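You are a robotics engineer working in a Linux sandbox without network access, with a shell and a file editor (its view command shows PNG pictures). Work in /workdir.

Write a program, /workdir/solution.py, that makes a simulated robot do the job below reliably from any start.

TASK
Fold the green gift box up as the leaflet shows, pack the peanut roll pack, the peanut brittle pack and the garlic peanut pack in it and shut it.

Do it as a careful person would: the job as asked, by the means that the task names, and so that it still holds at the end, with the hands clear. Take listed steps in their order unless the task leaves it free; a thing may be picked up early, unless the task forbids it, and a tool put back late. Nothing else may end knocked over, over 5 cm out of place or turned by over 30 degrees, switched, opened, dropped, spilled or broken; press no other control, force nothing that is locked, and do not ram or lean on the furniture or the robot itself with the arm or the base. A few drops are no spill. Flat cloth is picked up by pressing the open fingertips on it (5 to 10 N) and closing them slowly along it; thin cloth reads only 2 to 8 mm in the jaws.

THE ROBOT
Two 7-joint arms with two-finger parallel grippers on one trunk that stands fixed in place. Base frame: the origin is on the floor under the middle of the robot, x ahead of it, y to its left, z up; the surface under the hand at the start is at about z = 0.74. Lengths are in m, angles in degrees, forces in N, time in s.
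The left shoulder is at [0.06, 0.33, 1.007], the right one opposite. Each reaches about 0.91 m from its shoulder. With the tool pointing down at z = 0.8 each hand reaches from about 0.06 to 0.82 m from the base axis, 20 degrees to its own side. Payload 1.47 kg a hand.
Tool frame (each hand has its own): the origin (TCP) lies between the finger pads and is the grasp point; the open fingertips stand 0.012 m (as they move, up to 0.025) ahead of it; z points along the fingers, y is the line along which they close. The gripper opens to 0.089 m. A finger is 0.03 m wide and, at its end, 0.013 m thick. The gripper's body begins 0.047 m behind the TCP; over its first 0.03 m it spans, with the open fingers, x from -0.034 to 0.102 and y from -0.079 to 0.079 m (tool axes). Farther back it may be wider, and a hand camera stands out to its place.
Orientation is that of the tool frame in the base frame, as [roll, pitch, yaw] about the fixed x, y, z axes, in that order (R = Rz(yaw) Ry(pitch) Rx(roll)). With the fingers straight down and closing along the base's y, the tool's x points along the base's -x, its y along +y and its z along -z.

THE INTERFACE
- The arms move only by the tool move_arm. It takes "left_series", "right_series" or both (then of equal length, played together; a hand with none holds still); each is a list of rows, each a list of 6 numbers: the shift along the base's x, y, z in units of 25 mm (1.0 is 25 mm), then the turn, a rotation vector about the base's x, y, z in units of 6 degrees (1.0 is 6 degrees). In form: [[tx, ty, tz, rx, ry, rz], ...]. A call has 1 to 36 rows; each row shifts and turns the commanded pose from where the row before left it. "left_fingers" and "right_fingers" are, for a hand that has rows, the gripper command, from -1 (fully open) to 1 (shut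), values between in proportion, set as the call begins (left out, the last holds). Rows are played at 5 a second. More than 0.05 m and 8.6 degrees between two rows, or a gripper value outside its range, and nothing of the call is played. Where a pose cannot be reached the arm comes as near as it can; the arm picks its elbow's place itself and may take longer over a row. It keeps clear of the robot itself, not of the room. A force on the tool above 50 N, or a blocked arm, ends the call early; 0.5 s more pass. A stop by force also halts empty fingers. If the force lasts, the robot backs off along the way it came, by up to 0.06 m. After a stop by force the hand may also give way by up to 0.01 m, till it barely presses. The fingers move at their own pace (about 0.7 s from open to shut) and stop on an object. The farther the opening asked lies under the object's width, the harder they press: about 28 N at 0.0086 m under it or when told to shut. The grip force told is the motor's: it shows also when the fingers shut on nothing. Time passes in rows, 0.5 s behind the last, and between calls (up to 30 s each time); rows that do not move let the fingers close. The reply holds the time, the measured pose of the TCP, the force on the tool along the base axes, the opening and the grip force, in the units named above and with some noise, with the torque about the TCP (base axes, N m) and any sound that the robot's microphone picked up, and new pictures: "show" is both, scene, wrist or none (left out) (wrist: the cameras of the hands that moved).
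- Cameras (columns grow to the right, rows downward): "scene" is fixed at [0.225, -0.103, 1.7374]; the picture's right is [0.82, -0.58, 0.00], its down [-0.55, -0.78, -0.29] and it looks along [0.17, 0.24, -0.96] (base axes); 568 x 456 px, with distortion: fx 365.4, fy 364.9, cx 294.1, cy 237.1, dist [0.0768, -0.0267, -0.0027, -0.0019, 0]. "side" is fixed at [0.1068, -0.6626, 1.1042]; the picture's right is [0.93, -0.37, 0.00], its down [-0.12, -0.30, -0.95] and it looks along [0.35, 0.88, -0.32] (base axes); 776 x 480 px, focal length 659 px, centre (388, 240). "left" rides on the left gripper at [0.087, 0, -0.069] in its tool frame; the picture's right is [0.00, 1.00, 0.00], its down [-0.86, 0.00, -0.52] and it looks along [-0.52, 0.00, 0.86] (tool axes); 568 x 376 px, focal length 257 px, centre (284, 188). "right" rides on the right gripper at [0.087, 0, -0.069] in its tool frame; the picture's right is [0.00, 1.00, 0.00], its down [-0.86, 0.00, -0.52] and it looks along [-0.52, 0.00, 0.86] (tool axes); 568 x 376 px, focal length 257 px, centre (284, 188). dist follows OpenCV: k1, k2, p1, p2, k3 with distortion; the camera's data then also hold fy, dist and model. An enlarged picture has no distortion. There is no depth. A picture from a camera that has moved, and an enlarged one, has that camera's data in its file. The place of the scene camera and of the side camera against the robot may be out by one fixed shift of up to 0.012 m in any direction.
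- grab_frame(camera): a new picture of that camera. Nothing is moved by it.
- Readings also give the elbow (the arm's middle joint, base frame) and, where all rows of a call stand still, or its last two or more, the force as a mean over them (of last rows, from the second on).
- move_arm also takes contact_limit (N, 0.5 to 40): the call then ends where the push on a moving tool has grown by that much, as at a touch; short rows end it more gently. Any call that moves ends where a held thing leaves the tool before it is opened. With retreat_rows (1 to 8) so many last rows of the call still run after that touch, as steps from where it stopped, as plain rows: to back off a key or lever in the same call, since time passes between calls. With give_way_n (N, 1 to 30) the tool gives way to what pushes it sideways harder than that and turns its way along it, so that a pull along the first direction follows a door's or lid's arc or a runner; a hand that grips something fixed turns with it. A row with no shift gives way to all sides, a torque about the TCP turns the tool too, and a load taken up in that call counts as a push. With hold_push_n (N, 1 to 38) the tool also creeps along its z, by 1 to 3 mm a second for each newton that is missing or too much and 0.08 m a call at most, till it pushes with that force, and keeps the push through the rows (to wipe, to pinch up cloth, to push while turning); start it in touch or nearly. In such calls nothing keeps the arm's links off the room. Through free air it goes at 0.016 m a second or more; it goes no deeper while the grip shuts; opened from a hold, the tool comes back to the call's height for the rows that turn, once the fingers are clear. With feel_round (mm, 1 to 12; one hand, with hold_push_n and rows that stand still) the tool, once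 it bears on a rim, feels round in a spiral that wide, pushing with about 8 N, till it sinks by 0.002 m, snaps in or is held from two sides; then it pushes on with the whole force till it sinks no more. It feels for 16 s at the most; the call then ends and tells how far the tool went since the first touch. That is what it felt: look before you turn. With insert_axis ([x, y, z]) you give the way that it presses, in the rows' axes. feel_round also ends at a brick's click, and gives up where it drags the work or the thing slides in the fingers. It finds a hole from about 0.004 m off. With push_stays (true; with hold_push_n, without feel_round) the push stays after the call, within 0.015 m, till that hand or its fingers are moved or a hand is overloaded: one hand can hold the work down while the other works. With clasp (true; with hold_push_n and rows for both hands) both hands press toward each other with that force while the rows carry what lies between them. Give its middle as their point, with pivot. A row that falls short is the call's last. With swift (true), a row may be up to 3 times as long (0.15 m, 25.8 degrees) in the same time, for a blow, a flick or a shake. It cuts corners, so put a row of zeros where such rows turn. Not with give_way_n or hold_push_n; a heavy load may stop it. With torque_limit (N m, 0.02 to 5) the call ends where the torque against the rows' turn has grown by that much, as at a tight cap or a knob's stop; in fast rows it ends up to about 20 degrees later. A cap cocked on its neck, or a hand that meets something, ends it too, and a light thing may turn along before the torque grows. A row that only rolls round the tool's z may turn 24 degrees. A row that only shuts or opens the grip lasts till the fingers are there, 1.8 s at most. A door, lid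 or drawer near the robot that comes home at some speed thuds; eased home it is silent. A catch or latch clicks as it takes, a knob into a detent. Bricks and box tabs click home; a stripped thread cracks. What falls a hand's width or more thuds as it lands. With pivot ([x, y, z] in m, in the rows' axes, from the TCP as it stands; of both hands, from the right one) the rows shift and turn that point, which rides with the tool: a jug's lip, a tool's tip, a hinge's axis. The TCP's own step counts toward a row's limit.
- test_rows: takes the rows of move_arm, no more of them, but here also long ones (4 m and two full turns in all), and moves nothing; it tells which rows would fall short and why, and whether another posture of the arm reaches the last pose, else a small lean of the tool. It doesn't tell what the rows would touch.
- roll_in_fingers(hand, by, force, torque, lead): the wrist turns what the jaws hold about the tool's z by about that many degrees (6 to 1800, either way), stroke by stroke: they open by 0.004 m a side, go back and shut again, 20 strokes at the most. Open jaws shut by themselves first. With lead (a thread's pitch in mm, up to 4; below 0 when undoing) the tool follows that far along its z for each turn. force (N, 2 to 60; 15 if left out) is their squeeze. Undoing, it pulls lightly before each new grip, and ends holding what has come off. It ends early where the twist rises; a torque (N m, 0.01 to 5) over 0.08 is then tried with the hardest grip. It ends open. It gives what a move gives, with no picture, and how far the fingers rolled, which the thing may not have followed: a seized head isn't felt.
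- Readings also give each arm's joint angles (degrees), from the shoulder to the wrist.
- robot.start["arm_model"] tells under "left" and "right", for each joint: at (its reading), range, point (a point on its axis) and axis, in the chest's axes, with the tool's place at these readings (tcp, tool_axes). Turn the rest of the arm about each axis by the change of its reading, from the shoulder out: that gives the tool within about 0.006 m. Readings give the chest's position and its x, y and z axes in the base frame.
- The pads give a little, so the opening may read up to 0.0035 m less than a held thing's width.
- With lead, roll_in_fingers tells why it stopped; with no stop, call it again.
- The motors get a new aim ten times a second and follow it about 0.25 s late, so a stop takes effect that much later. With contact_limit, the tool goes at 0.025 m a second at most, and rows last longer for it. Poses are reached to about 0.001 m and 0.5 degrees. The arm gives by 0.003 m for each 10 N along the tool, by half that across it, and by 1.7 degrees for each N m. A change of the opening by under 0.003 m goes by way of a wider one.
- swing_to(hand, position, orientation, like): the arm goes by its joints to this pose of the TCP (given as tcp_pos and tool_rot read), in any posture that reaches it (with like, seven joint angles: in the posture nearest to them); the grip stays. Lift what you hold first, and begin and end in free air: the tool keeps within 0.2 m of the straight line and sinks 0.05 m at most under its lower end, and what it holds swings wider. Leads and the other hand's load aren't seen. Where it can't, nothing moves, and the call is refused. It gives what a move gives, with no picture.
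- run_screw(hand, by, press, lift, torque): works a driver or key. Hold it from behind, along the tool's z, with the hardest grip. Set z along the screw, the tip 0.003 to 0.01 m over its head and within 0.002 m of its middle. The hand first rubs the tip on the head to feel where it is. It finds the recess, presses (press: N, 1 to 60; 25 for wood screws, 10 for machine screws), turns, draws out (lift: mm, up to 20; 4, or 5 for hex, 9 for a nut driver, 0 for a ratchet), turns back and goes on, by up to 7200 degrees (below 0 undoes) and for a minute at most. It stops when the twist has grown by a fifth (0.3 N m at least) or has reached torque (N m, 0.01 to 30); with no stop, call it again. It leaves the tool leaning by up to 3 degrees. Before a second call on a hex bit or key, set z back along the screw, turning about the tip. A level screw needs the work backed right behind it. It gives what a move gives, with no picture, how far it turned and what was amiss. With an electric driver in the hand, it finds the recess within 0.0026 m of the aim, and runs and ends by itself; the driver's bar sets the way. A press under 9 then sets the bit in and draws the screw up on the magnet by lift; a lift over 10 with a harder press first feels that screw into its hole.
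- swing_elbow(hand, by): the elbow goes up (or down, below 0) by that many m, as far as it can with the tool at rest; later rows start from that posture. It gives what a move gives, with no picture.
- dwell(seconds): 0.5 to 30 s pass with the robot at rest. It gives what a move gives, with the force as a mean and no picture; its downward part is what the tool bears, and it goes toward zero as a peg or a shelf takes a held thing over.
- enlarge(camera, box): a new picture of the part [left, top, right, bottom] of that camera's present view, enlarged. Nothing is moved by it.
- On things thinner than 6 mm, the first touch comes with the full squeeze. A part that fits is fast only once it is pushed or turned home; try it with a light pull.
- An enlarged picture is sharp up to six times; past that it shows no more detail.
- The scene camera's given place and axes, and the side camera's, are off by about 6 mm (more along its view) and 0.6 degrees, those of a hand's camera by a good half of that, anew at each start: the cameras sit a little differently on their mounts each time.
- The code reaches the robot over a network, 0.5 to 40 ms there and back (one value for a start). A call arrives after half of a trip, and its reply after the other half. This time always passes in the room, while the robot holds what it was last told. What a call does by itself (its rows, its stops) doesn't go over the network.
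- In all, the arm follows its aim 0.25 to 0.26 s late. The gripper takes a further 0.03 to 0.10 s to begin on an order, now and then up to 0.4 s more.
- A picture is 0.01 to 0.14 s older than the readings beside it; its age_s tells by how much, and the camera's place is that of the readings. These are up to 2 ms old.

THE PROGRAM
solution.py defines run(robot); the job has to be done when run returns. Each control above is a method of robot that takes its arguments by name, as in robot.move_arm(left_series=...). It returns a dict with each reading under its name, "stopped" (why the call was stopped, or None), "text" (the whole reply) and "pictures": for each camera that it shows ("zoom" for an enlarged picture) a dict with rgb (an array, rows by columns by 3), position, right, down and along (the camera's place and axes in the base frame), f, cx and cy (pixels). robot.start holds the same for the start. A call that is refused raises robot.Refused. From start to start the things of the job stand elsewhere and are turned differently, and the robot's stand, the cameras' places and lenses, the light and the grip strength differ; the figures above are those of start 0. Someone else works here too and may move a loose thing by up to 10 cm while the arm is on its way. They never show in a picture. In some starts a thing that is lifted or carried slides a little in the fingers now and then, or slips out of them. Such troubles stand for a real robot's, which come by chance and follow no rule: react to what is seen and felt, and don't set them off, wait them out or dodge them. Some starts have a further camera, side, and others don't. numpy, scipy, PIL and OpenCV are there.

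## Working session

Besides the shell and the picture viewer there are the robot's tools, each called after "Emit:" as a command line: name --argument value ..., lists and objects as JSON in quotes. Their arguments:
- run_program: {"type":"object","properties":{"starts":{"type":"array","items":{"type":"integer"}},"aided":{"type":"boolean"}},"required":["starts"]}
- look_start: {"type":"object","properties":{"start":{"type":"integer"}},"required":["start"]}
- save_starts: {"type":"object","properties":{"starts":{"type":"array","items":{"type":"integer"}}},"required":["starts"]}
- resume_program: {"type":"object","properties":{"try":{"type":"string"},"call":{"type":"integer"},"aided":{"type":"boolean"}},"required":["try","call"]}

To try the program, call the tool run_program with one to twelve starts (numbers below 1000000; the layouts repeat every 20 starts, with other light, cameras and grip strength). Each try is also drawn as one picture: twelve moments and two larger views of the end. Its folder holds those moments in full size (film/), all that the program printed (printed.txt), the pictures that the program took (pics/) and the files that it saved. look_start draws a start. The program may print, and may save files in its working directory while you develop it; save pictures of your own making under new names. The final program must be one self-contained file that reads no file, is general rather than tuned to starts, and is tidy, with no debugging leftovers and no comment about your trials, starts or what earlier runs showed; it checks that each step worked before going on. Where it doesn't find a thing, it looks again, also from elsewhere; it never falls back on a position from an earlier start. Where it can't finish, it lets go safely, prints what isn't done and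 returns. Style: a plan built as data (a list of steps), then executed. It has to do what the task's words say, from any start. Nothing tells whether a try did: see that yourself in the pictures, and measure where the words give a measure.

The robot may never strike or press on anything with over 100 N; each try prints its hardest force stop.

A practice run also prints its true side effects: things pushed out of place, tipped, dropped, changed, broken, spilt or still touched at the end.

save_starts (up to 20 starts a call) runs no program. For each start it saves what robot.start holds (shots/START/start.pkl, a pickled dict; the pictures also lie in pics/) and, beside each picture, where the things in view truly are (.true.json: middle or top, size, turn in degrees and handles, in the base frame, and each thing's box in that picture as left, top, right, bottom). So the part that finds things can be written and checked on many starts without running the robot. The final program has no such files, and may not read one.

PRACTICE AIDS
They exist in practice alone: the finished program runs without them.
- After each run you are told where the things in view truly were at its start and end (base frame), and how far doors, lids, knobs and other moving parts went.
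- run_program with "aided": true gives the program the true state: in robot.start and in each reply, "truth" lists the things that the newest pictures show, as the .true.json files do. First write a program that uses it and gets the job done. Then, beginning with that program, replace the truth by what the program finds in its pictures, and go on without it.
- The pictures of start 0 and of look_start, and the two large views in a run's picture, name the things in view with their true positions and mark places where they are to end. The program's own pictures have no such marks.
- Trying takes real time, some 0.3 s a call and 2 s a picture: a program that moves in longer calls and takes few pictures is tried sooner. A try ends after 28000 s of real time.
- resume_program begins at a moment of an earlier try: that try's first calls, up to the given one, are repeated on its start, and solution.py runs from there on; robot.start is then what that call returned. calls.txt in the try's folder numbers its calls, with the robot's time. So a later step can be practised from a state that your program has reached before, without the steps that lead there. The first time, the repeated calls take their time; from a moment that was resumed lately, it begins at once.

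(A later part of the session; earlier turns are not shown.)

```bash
def hold_floor(rig, hand, beside=None):
    press_down(rig, hand, sided(hand, (0.035, 0.003, 0), tip=between_tips(0.06)), 0.06, beside)


def hold_flap(rig, beside):
    press_down(rig, 'right', Pose((0.203, 0, 0), 0, (15, 0), (0.015, 0, reach_of_tips(0.07))), 0.07, beside)


def let_up(rig, hand):
    rig.move({hand: shifted(rig.present(hand), 0, 0, 0.012)}, step=0.004, trim=True)
    rig.withdraw(hand)


class Edge(namedtuple('Edge', 'hand crease out length room', defaults=(0.012,))):
    """An edge of the flat card: `length` from its crease in the direction `out`; a finger lands `room` outside it."""

    def pose(self, r, z, lean=-2):
        out = vec(cos(self.out), sin(self.out))
        return Pose((*(self.crease + r * out), z), self.out + 180, lean * out, LEADING_EDGE)

    def inside(self, depth, z=-0.001):
        return self.pose(self.length - depth, z)


FRONT_EDGE = Edge('right', (0.028, -0.0535), -90, 0.0565)
FRONT_FOOT = Edge('right', (0.028, -0.0535), -90, 0.0008, 0.028)
TUCK_EDGE = Edge('left', (0.028, 0.215), 90, 0.0515)
FLAP_FOOT = Edge('right', (0.155, 0), 0, 0.001, 0.066)
FLAP_EDGE = {hand: Edge(hand, (s * 0.155, 0), 90 - s * 90, 0.056) for hand, s in SIGN.items()}
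CLASPS = [(TUCK_EDGE, FRONT_EDGE), tuple(FLAP_EDGE.values())] + [
    tuple(Edge(hand, (s * 0.091, y), 90 - s * 90, 0.0495) for hand, s in SIGN.items()) for y in (0.076, -0.076)]


def clasp(rig, edges, force):
    """Sets a fingertip on the table at each of two opposite edges and squeezes the card between them.

    Returns how deep the fingers are sent and the height at which each of them bears on the table.
    """
    rig.hover({e.hand: e.inside(-e.room, 0) for e in edges}, {e.hand: 0 for e in edges}, over=0.008)
    floor = {e.hand: -0.001 for e in edges}
    for _ in range(3):
        rig.move({e.hand: e.inside(-e.room, floor[e.hand]) for e in edges}, step=0.003, rest=3)
        loose = [hand for hand in floor if rig.force(hand)[2] < 1.0]
        if not loose:
            break
        floor.update({hand: floor[hand] - 0.001 for hand in loose})
    if loose or max(rig.force(hand)[2] for hand in floor) > 14:
        raise Halt('a finger does not stand on the bare table')
    if any(e.room > 0.02 for e in edges):
        rig.move({e.hand: [e.pose(e.length + 0.003 + k * (e.room - 0.003), floor[e.hand] + 0.002, lean)
                           if e.room > 0.02 else e.inside(0, floor[e.hand]) for k, lean in ((0.9, 6), (0.4, 6), (0, 0))]
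                  for e in edges}, step=0.005)
    depth = 0.0003 * force
    for _ in range(4):
        rig.move({e.hand: e.inside(depth, floor[e.hand]) for e in edges}, step=0.003, rest=3)
        felt = np.mean([rig.force(e.hand)[:2] @ vec(cos(e.out), sin(e.out)) for e in edges])
        if felt > force - 1.2:
            return depth, floor
        depth += min(0.003, (force - felt) * 0.00045)
    raise Halt('the card is not between the fingers')


def carry_flat(rig, edges, goal):
    depth, floor = clasp(rig, edges, 9)
    rig.move({e.hand: sliding(rig.frame, goal, e.inside(depth, floor[e.hand])) for e in edges}, step=0.01, spin=3)
    rig.frame = goal
    rig.move({e.hand: [e.inside(-0.002, floor[e.hand]), e.inside(-0.008, 0.003)] for e in edges}, step=0.004)


def front_pinch(box):
    angle = box['front']
    return Pose((0.035, -0.0535 - 0.025 * cos(angle), 0.001 + 0.025 * sin(angle)), 180, (0, angle - 90))


def carry_by_wall(rig, box, goal):
    pose = front_pinch(box)
    above = shifted(pose, *attitude(pose.az, pose.lean)[:, 2] * -0.05)
    rig.hover({'right': above, 'left': aside(rig, 'left')}, {'right': 0.04}, over=0)
    rig.move({'right': pose}, step=0.01)
    rig.grip(right=0)
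    rig.move({'right': sliding(rig.frame, goal, pose)}, step=0.01, spin=3)
    rig.frame = goal
    rig.grip(right=0.03)
    rig.move({'right': above}, step=0.012)


def sliding(frame, goal, pose):
    """The poses, all given in `frame`, that a hand goes through as the box slides with it to `goal`."""
    shift = about_z(-frame[2]) @ vec(goal[0] - frame[0], goal[1] - frame[1], 0)
    path = []
    for k in np.linspace(0, 1, 7)[1:]:
        angle = k * (goal[2] - frame[2])
        axes = about_z(angle)
        path.append(Pose(k * shift + axes @ np.asarray(pose.point, float), pose.az + angle,
                         axes[:2, :2] @ np.asarray(pose.lean, float), pose.tip))
    return path


# ---------------------------------------------------------------- folding

def lift_edge(rig, edge, stop):
    """Bends a flat panel up: friction takes its edge along while the card is squeezed against the other hand."""
    depth, floor = clasp(rig, (edge, stop), 14)

    def arc(angles, radius):
        return [edge.pose(radius * cos(a), radius * sin(a) + floor[edge.hand]) for a in angles]

    rig.move({edge.hand: arc((5, 10, 20, 30), edge.length - depth)}, step=0.006)
    rig.move({edge.hand: arc((40, 50, 60), edge.length - min(depth, 0.0045)),
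              stop.hand: stop.inside(depth / 2, floor[stop.hand])}, step=0.004)
    rig.move({edge.hand: arc([45], edge.length) + arc([30], edge.length + 0.004) + arc([18], edge.length + 0.009),
              stop.hand: stop.inside(0, floor[stop.hand])}, step=0.006)


def push_over(rig, edge, top):
    """Pushes a panel that already stands off the table on to the angle `top`, so that it stays up."""
    length, low = edge.length, edge.length - 0.014
    path = [edge.pose(length * cos(a), min(length * sin(a) - 0.013, low), 6) for a in (30, 45, 60, 75)]
    path += [edge.pose(low * cos(a) + 0.001 * sin(a), low * sin(a) - 0.001 * cos(a), 0)
             for a in (90, 105, 120, 135, 147, 158) if a <= top]
    rig.move({edge.hand: path}, step=0.006)
    rig.move({edge.hand: path[-2:3:-1] + [edge.pose(0.036, 0.042, 0)]}, step=0.01)


def fold_up(rig, edge, stop, angle, top):
    if angle < 15:
        lift_edge(rig, edge, stop)
    else:
        rig.hover({edge.hand: edge.pose(edge.length + 0.009, 0.012, 0), stop.hand: stop.inside(-stop.room, 0)},
                  dict.fromkeys(HANDS, 0), over=0.002)
        rig.move({stop.hand: stop.inside(0)}, step=0.004)
    if top:
        push_over(rig, edge, top)
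    rig.move({edge.hand: shifted(rig.present(edge.hand), 0.01 * cos(edge.out), 0.01 * sin(edge.out), 0.01),
              stop.hand: stop.inside(-stop.room, 0.003)}, step=0.008)


def raise_front(job):
    fold_up(job.rig, FRONT_EDGE, TUCK_EDGE, job.box['front'], 158)
    job.box['front'] = 76


def raise_tuck(job):
    """Stands the tuck flap up as a handle for the lid and the back wall."""
    fold_up(job.rig, TUCK_EDGE, FRONT_FOOT, job.box['tuck'], 120)
    job.box['tuck'] = 58


def swing_back(job):
    rig, start = job.rig, job.box['back']

    def handle(angle):
        return Pose((-0.045, 0.0535 + 0.162 * cos(angle), 0.001 + 0.162 * sin(angle)), 0,
                    (0, -max(0, angle - 117)), (0, 0, 0.0364))

    rig.hover({'left': handle(start), 'right': aside(rig, 'right')}, {'left': FULL_OPENING}, over=0.04)
    rig.move({'left': handle(start)}, step=0.015)
    rig.grip(left=0)
    hold_flap(rig, None)
    rig.move({'left': [handle(a) for a in (10, 20, 30, 45, 60, 75, 90, 105, 120, 130, 142) if a > start]}, step=0.012)
    rig.move({'left': [handle(a) for a in (130, 120, 105, 90, 78)]}, step=0.015)
    rig.grip(left=0.07)
    rig.withdraw('left', height=0.25)
    let_up(rig, 'right')
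    job.box.update(back=64, tuck=7)


def press_back(job):
    """Takes the back wall far past upright from behind, so that it stays up."""
    rig, start = job.rig, job.box['back'] - 8

    def behind(radius, angle):
        return touching((-0.04, 0.0535 + radius * cos(angle), 0.001 + radius * sin(angle)),
                        (0, sin(angle), -cos(angle)), 90, (-12, 0))

    first = shifted(behind(0.19, start), 0, 0.025, 0)
    hold_flap(rig, {'left': at_height(first, 0.25)})
    high = [behind(0.19, a) for a in (45, 65, 80, 95, 110, 122) if a > start] + [behind(0.14, 125), behind(0.09, 128)]
    rig.move({'left': [first] + high + [behind(0.047, 130)]}, step=0.015)
    rig.move({'left': [behind(0.047, a) for a in (140, 150, 158)]}, step=0.005)
    rig.move({'left': [behind(0.047, 145), behind(0.047, 130)] + high[:-7:-1] + [behind(0.19, 66),
                      at_height(behind(0.19, 64), 0.25)]}, step=0.02)
    let_up(rig, 'right')
    job.box['back'] = 76


def ear_pose(hand, end, wall, angle):
    """The finger against the ear of the back (end = 1) or front (end = -1) wall."""
    s = SIGN[hand]
    along, inward = vec(0, end * cos(wall), sin(wall)), vec(0, -end * sin(wall), cos(wall))
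    point = vec(s * 0.091, end * 0.0535, 0) + 0.008 * along + 0.037 * (cos(angle) * vec(s, 0, 0) + sin(angle) * inward)
    point[2] = 0.0105 + 0.002 * sin(angle)
    lean = end * np.interp(angle, [30, 100, 130], [15, 0, -10 if end > 0 else 0])
    return touching(point, sin(angle) * vec(s, 0, 0) - cos(angle) * inward, -90, (s * 45, lean))


def fold_ears(job, hand):
    rig, s = job.rig, SIGN[hand]
    hold_floor(rig, OTHER[hand], {hand: sided(hand, (0.22, 0, 0.13), lean=(30, 0))})
    for end, wall in ((1, 'back'), (-1, 'front')):
        name = f'{hand} {wall} ear'
        if job.box[name] >= EAR_IN:
            continue
        pose = partial(ear_pose, hand, end, job.box[wall] + 4)
        rig.move({hand: [shifted(pose(0), s * 0.08, end * 0.02, 0.09), shifted(pose(0), s * 0.06, end * 0.02, 0.01)]},
                 trim=True)
        rig.move({hand: [shifted(pose(0), 0.01 * s, end * 0.02, 0.002)]
                  + [pose(a) for a in (0, 15, 30, 45, 60, 80, 100, 115, 130, 140, 150)]}, step=0.01)
        rig.move({hand: [pose(a) for a in (135, 120, 100, 80, 60)] + [shifted(pose(60), s * 0.06, 0, 0.07)]}, step=0.015)
        job.box[name] = 73
    let_up(rig, OTHER[hand])


def nudge_walls(job):
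    """Pushes the front and back wall up again where folding the rest has tipped them outward."""
    rig = job.rig
    hold_floor(rig, 'left', {'right': Pose((0.2, -0.05, 0.17), -90, (25, 0))})
    for end, wall, lean in ((-1, 'front', (30, -20)), (1, 'back', (45, 25))):
        if job.box[wall] < WALL_UP:
            outside = Pose((0.065, end * 0.115, 0.043), -90, lean)
            way = [Pose((0.21, end * 0.12, 0.15), -90, lean), Pose((0.17, end * 0.125, 0.07), -90, lean), outside]
            rig.move({'right': way})
            rig.move({'right': touching((0.065, end * 0.053, 0.04), (0, end, 0), -90, lean)}, step=0.01)
            rig.move({'right': way[::-1]})
            job.box[wall] = 75
    let_up(rig, 'left')


def lift_flap(job, hand):
    """Bends the inner wall of a side up, so that a finger fits under it."""
    stop = FLAP_EDGE['left'] if hand == 'right' else FLAP_FOOT
    fold_up(job.rig, FLAP_EDGE[hand], stop, 0, None)
    job.box[hand + ' inner'] = 25
    if hand == 'left':
        job.box['right inner'] = 45


def side_pose(hand, angle, radius=0.082):
    lean = np.interp(angle, [40, 60, 75, 100], [25, 20, 20, 10])
    return sided(hand, (0.0933 + radius * cos(angle), 0, 0.001 + radius * sin(angle)), -90, (lean, -8), INNER_CORNER)


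def raise_side(job, hand):
    rig = job.rig
    outside = sided(hand, (0.222, 0, 0.015), -90, (25, 0), INNER_CORNER)
    hold_floor(rig, OTHER[hand], {hand: shifted(outside, 0, 0, 0.02)})
    rig.move({hand: [outside, shifted(outside, -0.024 * SIGN[hand], 0, 0), side_pose(hand, 15, 0.092),
                     side_pose(hand, 27, 0.086), side_pose(hand, 40, 0.086)]}, step=0.006)
    rig.move({hand: [side_pose(hand, a) for a in (60, 75, 90, 100, 75, 55, 40)]
              + [shifted(side_pose(hand, 40), 0.03 * SIGN[hand], 0, 0.01)]}, step=0.008)
    let_up(rig, OTHER[hand])
    job.box.update({hand + ' outer': 45, hand + ' inner': max(32, job.box[hand + ' inner'])})


def on_ears(opening, x, z):
    return Pose((x, 0, z), 180, (0, 0), between_tips(opening))


def roll_side(job, hand):
    """Stands the outer wall up, rolls the inner wall over the ears and presses its tabs home with the palm."""
    rig, s = job.rig, SIGN[hand]
    ready = shifted(side_pose(hand, 35), 0.03 * s, 0, 0)
    if hand == 'right':
        rig.hover({'left': on_ears(FULL_OPENING, -0.098, 0.058), hand: ready}, {'left': FULL_OPENING, hand: 0})
        rig.move({'left': on_ears(FULL_OPENING, -0.098, 0.0545)}, step=0.003, rest=2)
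        if rig.force('left')[2] < 3:
            raise Halt('the fingers do not bear on the ears')
    else:
        wall = Pose((0.091, -0.012, 0.03), -90, (0, -12))
        rig.hover({'right': wall, hand: ready}, {'right': 0.035, hand: 0}, over=0.04)
        rig.move({'right': wall}, step=0.012)
        rig.grip(right=0.002)
    rig.move({hand: [side_pose(hand, a) for a in (35, 55, 75, 90, 100)]}, step=0.008)
    if hand == 'right':
        # The fingers on the far ears drag them inward, and with them the front and back wall upright.
        rig.move({'left': on_ears(FULL_OPENING, -0.092, 0.0545)}, step=0.003)
        for opening, z in ((0.081, 0.054), (0.073, 0.0532), (0.065, 0.0522), (0.057, 0.0512)):
            rig.move({'left': on_ears(opening, -0.092, z)}, grip={'left': opening})
    job.peek('upright')
    inner_tip = (0, 0.0265, reach_of_tips(0.045))
    rig.move({hand: [sided(hand, (x, y, z), -90, lean, inner_tip) for x, y, z, lean in (
        (0.068, 0, 0.08, (5, -8)), (0.06, 0.01, 0.074, (5, -20)), (0.055, 0.025, 0.068, (3, -32)),
        (0.052, 0.028, 0.052, (0, -40)), (0.05, 0.028, 0.038, (0, -40)), (0.049, 0.028, 0.03, (0, -40)))]},
        step=0.005, spin=4, grip={hand: 0.045})
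    job.peek('over')
    for opening in (0.03, 0.02, 0.0075):
        rig.move({hand: sided(hand, (0.095, 0.028, 0.028), -90, (0, -40), (0, -opening / 2, reach_of_tips(opening)))},
                 step=0.003, grip={hand: opening}, rest=1)
    job.peek('pinched')
    heard, height = rig.clicks, 0.011

    def astride(z):
        return sided(hand, (0.0912, 0.028, z), -90, (0, -40))

    rig.move({hand: astride(height)}, step=0.002)
    rig.grip(**{hand: 0.0044})
    while rig.clicks < heard + 2 and height > -0.012:
        spare = 44 - np.linalg.norm(rig.force(hand))
        job.peek('press')
        if spare < 2:
            break
        height -= min(0.008, spare * 0.0003)
        rig.move({hand: astride(height)}, step=0.002, rest=2)
    job.locked[hand] = rig.clicks > heard
    job.peek('pressed')
    rig.move({hand: astride(0.024)}, step=0.004, trim=True)
    rig.grip(**{hand: 0.025})
    rig.move({hand: sided(hand, (0.091, -0.01, 0.085), -90, (0, -35))}, step=0.012)
    if hand == 'right':
        let_up(rig, 'left')
    else:
        rig.grip(right=0.03)
        rig.withdraw('right')
    if job.locked[hand]:
        job.box.update({'front': 85, 'back': 85, hand + ' outer': 90, hand + ' top': 90, hand + ' inner': 90,
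                        hand + ' front ear': 90, hand + ' back ear': 90})


# ---------------------------------------------------------------- packing

PACK_SIZE = (0.084, 0.04, 0.02)
PACK_LEAN = 15
GRIP_ABOVE_FOOT = 0.007
# where along the box each pack goes down, and where it is set
SEATS = {'roll': (-0.048, -0.05), 'brittle': (0.01, -0.005), 'garlic': (0.0495, 0.0495)}


def pack_grip(centre, az):
    return Pose((centre[0], centre[1], centre[2] - PACK_SIZE[2] / 2 + GRIP_ABOVE_FOOT), az,
                (PACK_LEAN * cos(az), PACK_LEAN * sin(az)), between_tips(0.04))


def stow_pack(job, name):
    rig, box_frame = job.rig, job.rig.frame
    rig.move({'left': aside(rig, 'left')})
    rig.frame = WORLD
    centre, yaw = job.find_pack(name)
    pose = min((pack_grip(centre, yaw + k) for k in (0, 180)), key=lambda p: strain('right', p, np.array([WORLD]))[0])
    rig.hover({'right': pose}, {'right': 0.06}, over=0.03)
    rig.move({'right': pose}, step=0.008)
    rig.grip(right=0.03)
    if not 0.034 < rig.opening('right') < 0.046:
        raise Halt(f'the {name} pack is not between the fingers')
    rig.move({'right': [shifted(pose, 0, 0, 0.03), at_height(pose, 0.13)]}, step=0.015, rest=4)
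    job.peek('lifted')
    rig.frame = box_frame
    down, seat = (pack_grip((x, 0.003, 0.0015 + PACK_SIZE[2] / 2), -90) for x in SEATS[name])
    rig.move({'right': [shifted(down, 0.1, -0.04, 0.13), shifted(down, 0, -0.01, 0.1), shifted(down, 0, 0, 0.07)]},
             step=0.025, spin=6, trim=True)
    job.peek('above')
    rig.move({'right': shifted(down, 0, 0, 0.003)}, step=0.008)
    rig.move({'right': [shifted(seat, 0, 0, 0.002), seat]}, step=0.004, rest=2)
    job.peek('seated')
    rig.grip(right=0.045)
    rig.move({'right': shifted(seat, 0, -0.008, 0.07)}, step=0.01)
    job.stowed.add(name)


# ---------------------------------------------------------------- shutting

LID_LENGTH, TUCK_LENGTH = 0.1046, 0.0515


def lid_crease(box):
    return vec(0, 0.0535 + 0.057 * cos(box['back']), 0.001 + 0.057 * sin(box['back']))


def fold_wing(job, hand):
    """One hand holds the lid upright from above while the other takes a wing far past square."""
    rig, s, holder = job.rig, SIGN[hand], OTHER[hand]
    crease = lid_crease(job.box)

    def wing(angle):
        point = crease + vec(s * (0.085 + 0.037 * cos(angle)), -0.037 * sin(angle), 0.06)
        return touching(point, (s * sin(angle), cos(angle), 0), -90,
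                        (s * 45, np.interp(angle, [20, 100, 150], [15, -10, -30])))

    grip = sided(holder, crease + vec(0.03, 0, 0.094), 180)
    ready = shifted(wing(0), s * 0.06, 0.03, 0.01)
    rig.hover({holder: shifted(grip, 0, 0.012, 0.065), hand: ready}, {holder: 0.08, hand: 0}, height=0.25, over=0.005)
    rig.move({holder: shifted(grip, 0, 0.006, 0.005)}, step=0.012)
    rig.move({holder: grip}, step=0.004, grip={holder: 0.03})
    rig.grip(**{holder: 0})
    rig.move({hand: [shifted(wing(0), s * 0.005, 0.02, 0)] + [wing(a) for a in (0, 20, 40, 60, 80, 100, 115, 130, 140, 150)]},
             step=0.008)
    job.peek('wing')
    rig.move({hand: [wing(a) for a in (135, 120, 100, 80, 60)] + [shifted(wing(60), s * 0.06, -0.01, 0.03)]}, step=0.015)
    rig.grip(**{holder: 0.05})
    rig.withdraw(holder, height=0.25)
    job.box[hand + ' wing'] = 74


def fold_tuck(job):
    """Starts the fold with the flap in the jaws, then presses on its edge, always toward the lid's own crease."""
    rig = job.rig
    crease = lid_crease(job.box) + vec(0.01, 0, LID_LENGTH)

    def held(angle, r=0.022):
        return Pose(crease + r * vec(0, -sin(angle), cos(angle)), 180, (0, -angle))

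    if job.box['tuck'] < 22:
        rig.hover({'right': shifted(held(0), 0, 0.01, 0.04), 'left': aside(rig, 'left')}, {'right': 0.07},
                  height=0.25, over=0.005)
        rig.move({'right': shifted(held(0), 0, 0.005, 0)}, step=0.012)
        rig.move({'right': held(0)}, step=0.004, grip={'right': 0.03})
        rig.grip(right=0)
        rig.move({'right': [held(a) for a in (20, 40, 55, 70)]}, spin=5)
        job.peek('tuck turned')
        rig.move({'right': [held(a) for a in (55, 40)]}, spin=5)
        rig.grip(right=0.04)
        rig.move({'right': held(35, 0.09)}, step=0.015)
        job.box['tuck'] = 35
        return
    start = job.box['tuck']

    def pressing(angle, gap=0.0):
        lean = np.interp(angle, [30, 90, 130], [10, 20, 30])
        point = crease + (TUCK_LENGTH + 0.0005) * vec(0, -sin(angle), cos(angle)) + gap * vec(0, -sin(lean), cos(lean))
        return Pose(point, -90, (0, -lean), (-0.004, 0, 0.0244))

    rig.hover({'right': pressing(start, 0.012), 'left': aside(rig, 'left')}, {'right': 0}, height=0.25, over=0.005)
    for angles in ((start, 50, 60, 70), (80, 90, 100), (110, 120, 130)):
        rig.move({'right': [pressing(a) for a in angles if a >= start]}, step=0.005)
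        job.peek('tuck press')
    rig.move({'right': [pressing(a) for a in (115, 100, 85, 70)] + [pressing(60, 0.03)]}, step=0.01)
    job.box['tuck'] = 70


def shut_lid(job):
    rig = job.rig
    crease = lid_crease(job.box)

    def on_lid(angle, radius=0.08):
        return touching(crease + vec(-0.04, -radius * cos(angle), radius * sin(angle)), (0, sin(angle), cos(angle)),
                        -90, (-20, 0))

    def on_tuck(angle, fold, r=0.038):
        point = crease + LID_LENGTH * vec(0, -cos(angle), sin(angle)) + r * vec(0, -cos(angle - fold), sin(angle - fold))
        return touching(point + vec(0.04, 0, 0), (0, sin(angle - fold), cos(angle - fold)), -90, (20, -15))

    def guide(y, z):
        return Pose((0.04, y, z), -90, (20, -12), (-0.015, 0, 0.0244))

    rig.hover({'left': shifted(on_lid(100), 0, 0.012, 0), 'right': Pose((0.06, -0.11, 0.03), -90, (20, -35))},
              dict.fromkeys(HANDS, 0), height=0.23)
    rig.move({'right': touching((0.06, -0.0535 - 0.02 * cos(job.box['front']), 0.02), (0, -1, 0), -90, (20, -35))}, step=0.01)
    for angles in ((100, 90, 80, 70), (62, 55), (48, 42)):
        rig.move({'left': [on_lid(a) for a in angles]}, step=0.006)
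        job.peek('lid')
    rig.move({'right': [Pose((0.06, -0.11, 0.04), -90, (20, -30)), guide(-0.095, 0.075)]}, step=0.015)
    rig.move({'left': on_lid(36), 'right': guide(-0.07, 0.07)}, step=0.005)
    job.peek('guide')
    rig.move({'left': on_lid(33), 'right': guide(-0.047, 0.068)}, step=0.004)
    job.peek('guide')
    rig.move({'left': [on_lid(a) for a in (26, 18)]}, step=0.004)
    job.peek('tuck in')
    rig.move({'right': [guide(-0.08, 0.075), guide(-0.1, 0.13)]}, step=0.012)
    for angles in ((12, 6), (0,), (-3,), (-6,)):
        rig.move({'left': [on_lid(a) for a in angles]}, step=0.004, rest=2)
        job.peek('home')
    rig.move({'left': shifted(on_lid(0), 0, 0, 0.03)}, step=0.004)
    job.box.update({'lid': 90, 'tuck': 88, 'left wing': 88, 'right wing': 88})


E
cat > place.py <<'E'
# ---------------------------------------------------------------- where the box lies for each part of the job

SHOULDER = {hand: vec(0.06, -0.33 * s, 1.007 - TABLE) for hand, s in SIGN.items()}
MAP_ORIGIN, MAP_CELL, MAP_SHAPE = vec(0.1, -0.6), 0.005, (170, 270)
PLACES = np.array([(x, y, yaw) for x in np.arange(0.34, 0.585, 0.01) for y in np.arange(-0.04, 0.385, 0.01)
                   for yaw in np.arange(-120, 1, 5.0)])

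# poses: the hands' most awkward poses; rim: points (x, y, room) that need that much bare table around them
Stage = namedtuple('Stage', 'poses rim yaw')


def both(*arguments):
    return [(hand, sided(hand, *arguments)) for hand in HANDS]


def rim_of(right_half, room=0.012):
    return [(s * x, y, room) for x, y in right_half for s in (-1, 1)]


SIDES_RIM = rim_of([(0.211, -0.049), (0.211, 0), (0.211, 0.049), (0.155, -0.054), (0.155, 0.054)])
BLANK_RIM = SIDES_RIM + rim_of([(0.03, -0.11), (0.1, -0.11), (0.14, -0.093), (0.14, 0.093), (0.135, 0.155),
                                (0.135, 0.192), (0.075, 0.26), (0.025, 0.2665)])
WALLS_RIM = SIDES_RIM + rim_of([(0.03, -0.06), (0.14, -0.065), (0.14, 0.065), (0.135, 0.1), (0.04, 0.11)])
BOX_RIM = rim_of([(0.03, -0.055), (0.094, -0.055), (0.094, 0), (0.094, 0.055), (0.03, 0.055)])
WALLS_STAGE = Stage(
    [('right', FRONT_EDGE.inside(-0.012)), ('right', FRONT_EDGE.pose(-0.04, 0.02)), ('left', TUCK_EDGE.inside(-0.012)),
     ('right', Pose((0.19, 0, 0), 0, (15, 0))), ('left', Pose((-0.045, -0.07, 0.11), 0, (0, -25))),
     ('left', Pose((-0.04, 0.03, 0.03), 90, (-12, 0)))],
    BLANK_RIM + [(0.028, -0.137, 0.025), (0.028, 0.293, 0.04)], -55)
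SIDES_STAGE = Stage(
    both((0.238, 0, 0), 180) + both((0.035, 0, 0)) + both((0.19, 0.09, 0.02), -90, (45, 15))
    + both((0.091, 0.028, 0.02), -90, (0, -40)) + [('left', Pose((-0.098, 0, 0.055), 180))],
    WALLS_RIM + rim_of([(0.238, 0)], 0.025) + rim_of([(0.15, 0.1), (0.05, 0.12)], 0.03), -90)
LID_STAGE = Stage(
    both((0.03, 0.06, 0.15), 180) + both((0.15, 0.09, 0.12), -90, (45, 15)) + both((0.04, -0.04, 0.07), -90, (20, -12))
    + [('right', Pose((-0.05, 0, 0.01), -90, (0, -15))), ('right', Pose((0.01, 0.04, 0.17), 180, (0, -70)))],
    rim_of([(0.094, -0.055), (0.094, 0.055), (0, -0.06)], 0.03) + rim_of([(0.14, 0.13), (0.05, 0.13)], 0.02), -85)


def placed(frames, point):
    c, s = cos(frames[:, 2]), sin(frames[:, 2])
    return np.stack([frames[:, 0] + c * point[0] - s * point[1], frames[:, 1] + s * point[0] + c * point[1]], axis=1)


def excess(amount, scale):
    return (np.maximum(amount, 0) / scale) ** 2


def strain(hand, pose, frames):
    """How hard the pose is for the arm, for each place of the box."""
    up = -attitude(pose.az, pose.lean)[:, 2]
    wrist = np.asarray(pose.point) + 0.271 * up
    arm = np.c_[placed(frames, wrist), np.full(len(frames), wrist[2])] - SHOULDER[hand]
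    along = np.c_[placed(frames * (0, 0, 1), up), np.full(len(frames), up[2])]
    rise = np.sum(arm * along, axis=1)
    length = np.linalg.norm(arm, axis=1)
    stretch = np.hypot(np.sqrt(length ** 2 - rise ** 2) - 0.076, rise)
    az = MIDDLE_AZ[hand] + wrap(pose.az + frames[:, 2] - MIDDLE_AZ[hand])
    roll = az - np.degrees(np.arctan2(arm[:, 1], arm[:, 0]))
    roll = roll if hand == 'left' else -360 - roll
    return (excess(stretch - 0.55, 0.04) + excess(stretch - 0.615, 0.004) + excess(0.38 - length, 0.04)
            + excess(0.29 - length, 0.008) + excess(np.abs(roll + 18) - 158, 6))


def crowding(room, rim, frames):
    """How far the points of the rim lack room on the table, for each place of the box."""
    total = np.zeros(len(frames))
    for x, y, needed in rim:
        cells = ((placed(frames, (x, y)) - MAP_ORIGIN) / MAP_CELL).T
        total += excess(needed - ndimage.map_coordinates(room, cells, order=1, mode='nearest'), 0.004)
    return total


def stage_cost(room, stage, frames):
    return (sum(strain(hand, pose, frames) for hand, pose in stage.poses) + crowding(room, stage.rim, frames)
            + ((frames[:, 2] - stage.yaw) / 25) ** 2)


def best_carry(room, stage, frame, box):
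    """The best way to a better place for the stage, as (edges to clasp or None, goal); None if it is good as it is."""
    here = np.array([frame])
    cost = stage_cost(room, stage, PLACES)
    now = stage_cost(room, stage, here)[0]
    keep = np.argsort(cost)[:np.count_nonzero(cost < now - 2.5)]
    if not len(keep):
        return None
    goals, cost = PLACES[keep], cost[keep]
    flat = box['front'] < 30
    rim = BLANK_RIM if box['back'] < 30 else BOX_RIM if box['left outer'] > 80 else WALLS_RIM
    tight = crowding(room, rim, here)[0]
    for k in (0.25, 0.5, 0.75):
        cost = cost + np.maximum(crowding(room, rim, here + k * (goals - here)) - tight, 0)
    best = None
    for edges in CLASPS if flat else [None]:
        poses = [(e.hand, e.inside(-e.room)) for e in edges] if flat else [('right', front_pinch(box))]
        feet = [(*pose.point[:2], 0.012) for _, pose in poses] if flat else []

        def effort(frames):
            return 0.5 * sum(strain(hand, pose, frames) for hand, pose in poses) + crowding(room, feet, frames)

        total = cost + effort(goals) + effort(here)[0]
        i = np.argmin(total)
        if best is None or total[i] < best[0]:
            best = (total[i], edges, tuple(goals[i]))
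    return best[1:] if best[0] < now else None


E
cat > plantest.py <<'E'
import json,glob
src=''.join(open('/workdir/dev/n/%s.py'%n).read() for n in ('head','rig','folds','place'))
exec(src)
EDGE=[.255,.20,.24,.18,.305,.295,.26,.19,.35,.355,.205,.23,.21,.205,.235,.235,.255,.25,.295,.255]
BOARD=[.01,-.04,-.05,-.13,-.23,-.15,-.09,.06,-.17,-.17,-.14,-.23,-.04,-.24,-.01,-.21,-.13,-.04,-.14,.05]
TR={4:(.46,-.26,90),9:(.68,-.28,0),13:(.44,-.31,105),18:(.52,-.14,80)}
def true_room(s,tray):
    X,Y=np.meshgrid(MAP_ORIGIN[0]+MAP_CELL*np.arange(MAP_SHAPE[0]),MAP_ORIGIN[1]+MAP_CELL*np.arange(MAP_SHAPE[1]),indexing='ij')
    e=EDGE[s]; free=(X>e)&(X<e+.465)&~((X>e+.42)&(Y<BOARD[s]))
    u=(X-tray[0])*cos(tray[2])+(Y-tray[1])*sin(tray[2]); v=-(X-tray[0])*sin(tray[2])+(Y-tray[1])*cos(tray[2])
    free&=~((abs(u)<.065)&(abs(v)<.135))
    return (ndimage.distance_transform_edt(free)-ndimage.distance_transform_edt(~free))*MAP_CELL
if __name__=='__main__':
  import time
  for s in range(20):
    T={}
    for f in glob.glob(f'/workdir/shots/{s}/pics/*.true.json'):
        for t in json.load(open(f))['things']: T[t['name']]=t
    b=T['green gift box']; tr=T.get('snack tray'); tray=(*tr['centre'][:2],tr['yaw']) if tr else TR[s]
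    room=true_room(s,tray); fr=(*b['centre'][:2],b['yaw']); out='%2d (%.2f %.2f %4.0f)'%(s,*fr); t0=time.time()
    for st,box in ((WALLS_STAGE,{'front':0,'back':0,'left outer':0}),(SIDES_STAGE,{'front':76,'back':76,'left outer':0}),(LID_STAGE,{'front':85,'back':85,'left outer':90})):
        out+=' |'
        for k in range(3):
            r=best_carry(room,st,fr,box)
            if r is None: break
            fr=r[1]; out+=' %s(%.2f %.2f %4.0f)'%('w' if r[0] is None else CLASPS.index(r[0]),*fr)
        H=np.array([fr]); out+=' c%.1f/%.1f r%.1f'%(stage_cost(room,st,H)[0],stage_cost(room,st,PLACES).min(),crowding(room,st.rim,H)[0])
    print(out,'%.1fs'%(time.time()-t0))
E
python3 plantest.py
```

```text
 0 (0.47 0.22   19) | 0(0.48 0.15  -40) 0(0.45 0.17  -45) c1.6/1.6 r0.0 | w(0.53 0.07  -85) c5.6/5.6 r0.0 | w(0.52 0.10  -85) c6.0/6.0 r0.4 1.7s
 1 (0.33 0.21 -109) | 2(0.41 0.11  -40) c2.2/2.2 r0.0 | w(0.51 0.12  -80) c9.9/9.9 r0.3 | w(0.49 0.09  -80) c3.9/3.9 r0.0 1.5s
 2 (0.41 0.30  -94) | 0(0.44 0.20  -40) c5.1/4.2 r0.0 | w(0.46 0.27  -95) w(0.48 0.25  -90) c41.3/41.3 r0.1 | w(0.51 0.12  -80) c8.5/8.5 r0.9 1.4s
 3 (0.40 0.20  -76) | 2(0.39 0.03  -40) c1.0/1.0 r0.1 | w(0.49 0.04  -85) c5.1/5.1 r0.0 | w(0.48 0.03  -85) c1.6/1.6 r0.0 1.3s
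 4 (0.46 0.09 -110) | 2(0.46 0.09  -60) c1.2/1.0 r0.4 | w(0.52 0.06  -85) c5.4/5.4 r0.3 | c2.6/1.4 r0.0 1.3s
 5 (0.47 0.12  -73) | 2(0.45 0.09  -60) c0.9/0.7 r0.4 | w(0.53 0.09  -85) c6.6/6.6 r0.0 | w(0.52 0.00  -90) c1.4/1.4 r0.0 1.2s
 6 (0.43 0.17  -49) | 0(0.46 0.11  -45) c0.3/0.3 r0.0 | w(0.53 0.04  -85) c5.0/5.0 r0.0 | w(0.53 0.00  -90) c1.4/1.4 r0.0 1.3s
 7 (0.41 0.18  -23) | 0(0.39 0.12  -45) c3.8/3.8 r0.2 | w(0.50 0.21  -80) c24.8/24.8 r2.0 | w(0.46 0.05  -90) c3.8/3.8 r0.1 2.4s
 8 (0.56 0.14  -26) | 3(0.54 0.06  -45) 3(0.52 0.15  -55) c8.7/8.6 r0.7 | w(0.50 0.01  -90) c4.3/4.3 r0.0 | c1.4/1.4 r0.0 2.0s
 9 (0.54 0.12  -52) | 3(0.51 0.17  -60) c14.5/14.1 r5.9 | w(0.49 0.00  -90) c4.4/4.4 r0.0 | w(0.52 0.01  -90) c1.4/1.4 r0.0 1.5s
10 (0.40 0.12  -27) | 0(0.42 0.05  -40) c0.5/0.5 r0.0 | w(0.51 0.07  -85) c5.7/5.7 r0.0 | c2.8/1.4 r0.2 1.8s
11 (0.38 0.04  -56) | 0(0.43 0.01  -45) c0.2/0.2 r0.0 | w(0.52 0.05  -85) c4.8/4.8 r0.0 | c2.2/1.4 r0.0 1.8s
12 (0.44 0.21   27) | 0(0.44 0.12  -35) c2.4/1.6 r0.0 | w(0.51 0.19  -80) c18.8/17.3 r0.0 | w(0.47 0.07  -85) c3.4/3.4 r0.0 2.7s
13 (0.38 -0.01 -121) | 2(0.39 0.01  -50) c0.7/0.3 r0.4 | w(0.51 0.05  -85) c4.8/4.8 r0.0 | c2.0/1.4 r0.2 2.1s
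14 (0.39 0.30  -46) | 0(0.45 0.16  -40) c2.4/2.4 r0.0 | w(0.54 0.20  -85) c22.9/22.9 r1.3 | w(0.50 0.13  -80) c8.1/8.1 r0.0 2.5s
15 (0.42 0.14  -35) | 0(0.43 0.00  -45) c0.2/0.2 r0.0 | w(0.50 0.03  -85) c4.6/4.6 r0.0 | c1.4/1.4 r0.0 1.7sTraceback (most recent call last):
  File "/workdir/dev/n/plantest.py", line 19, in <module>
    b=T['green gift box']; tr=T.get('snack tray'); tray=(*tr['centre'][:2],tr['yaw']) if tr else TR[s]
                                                                                                 ~~^^^
KeyError: 16
```

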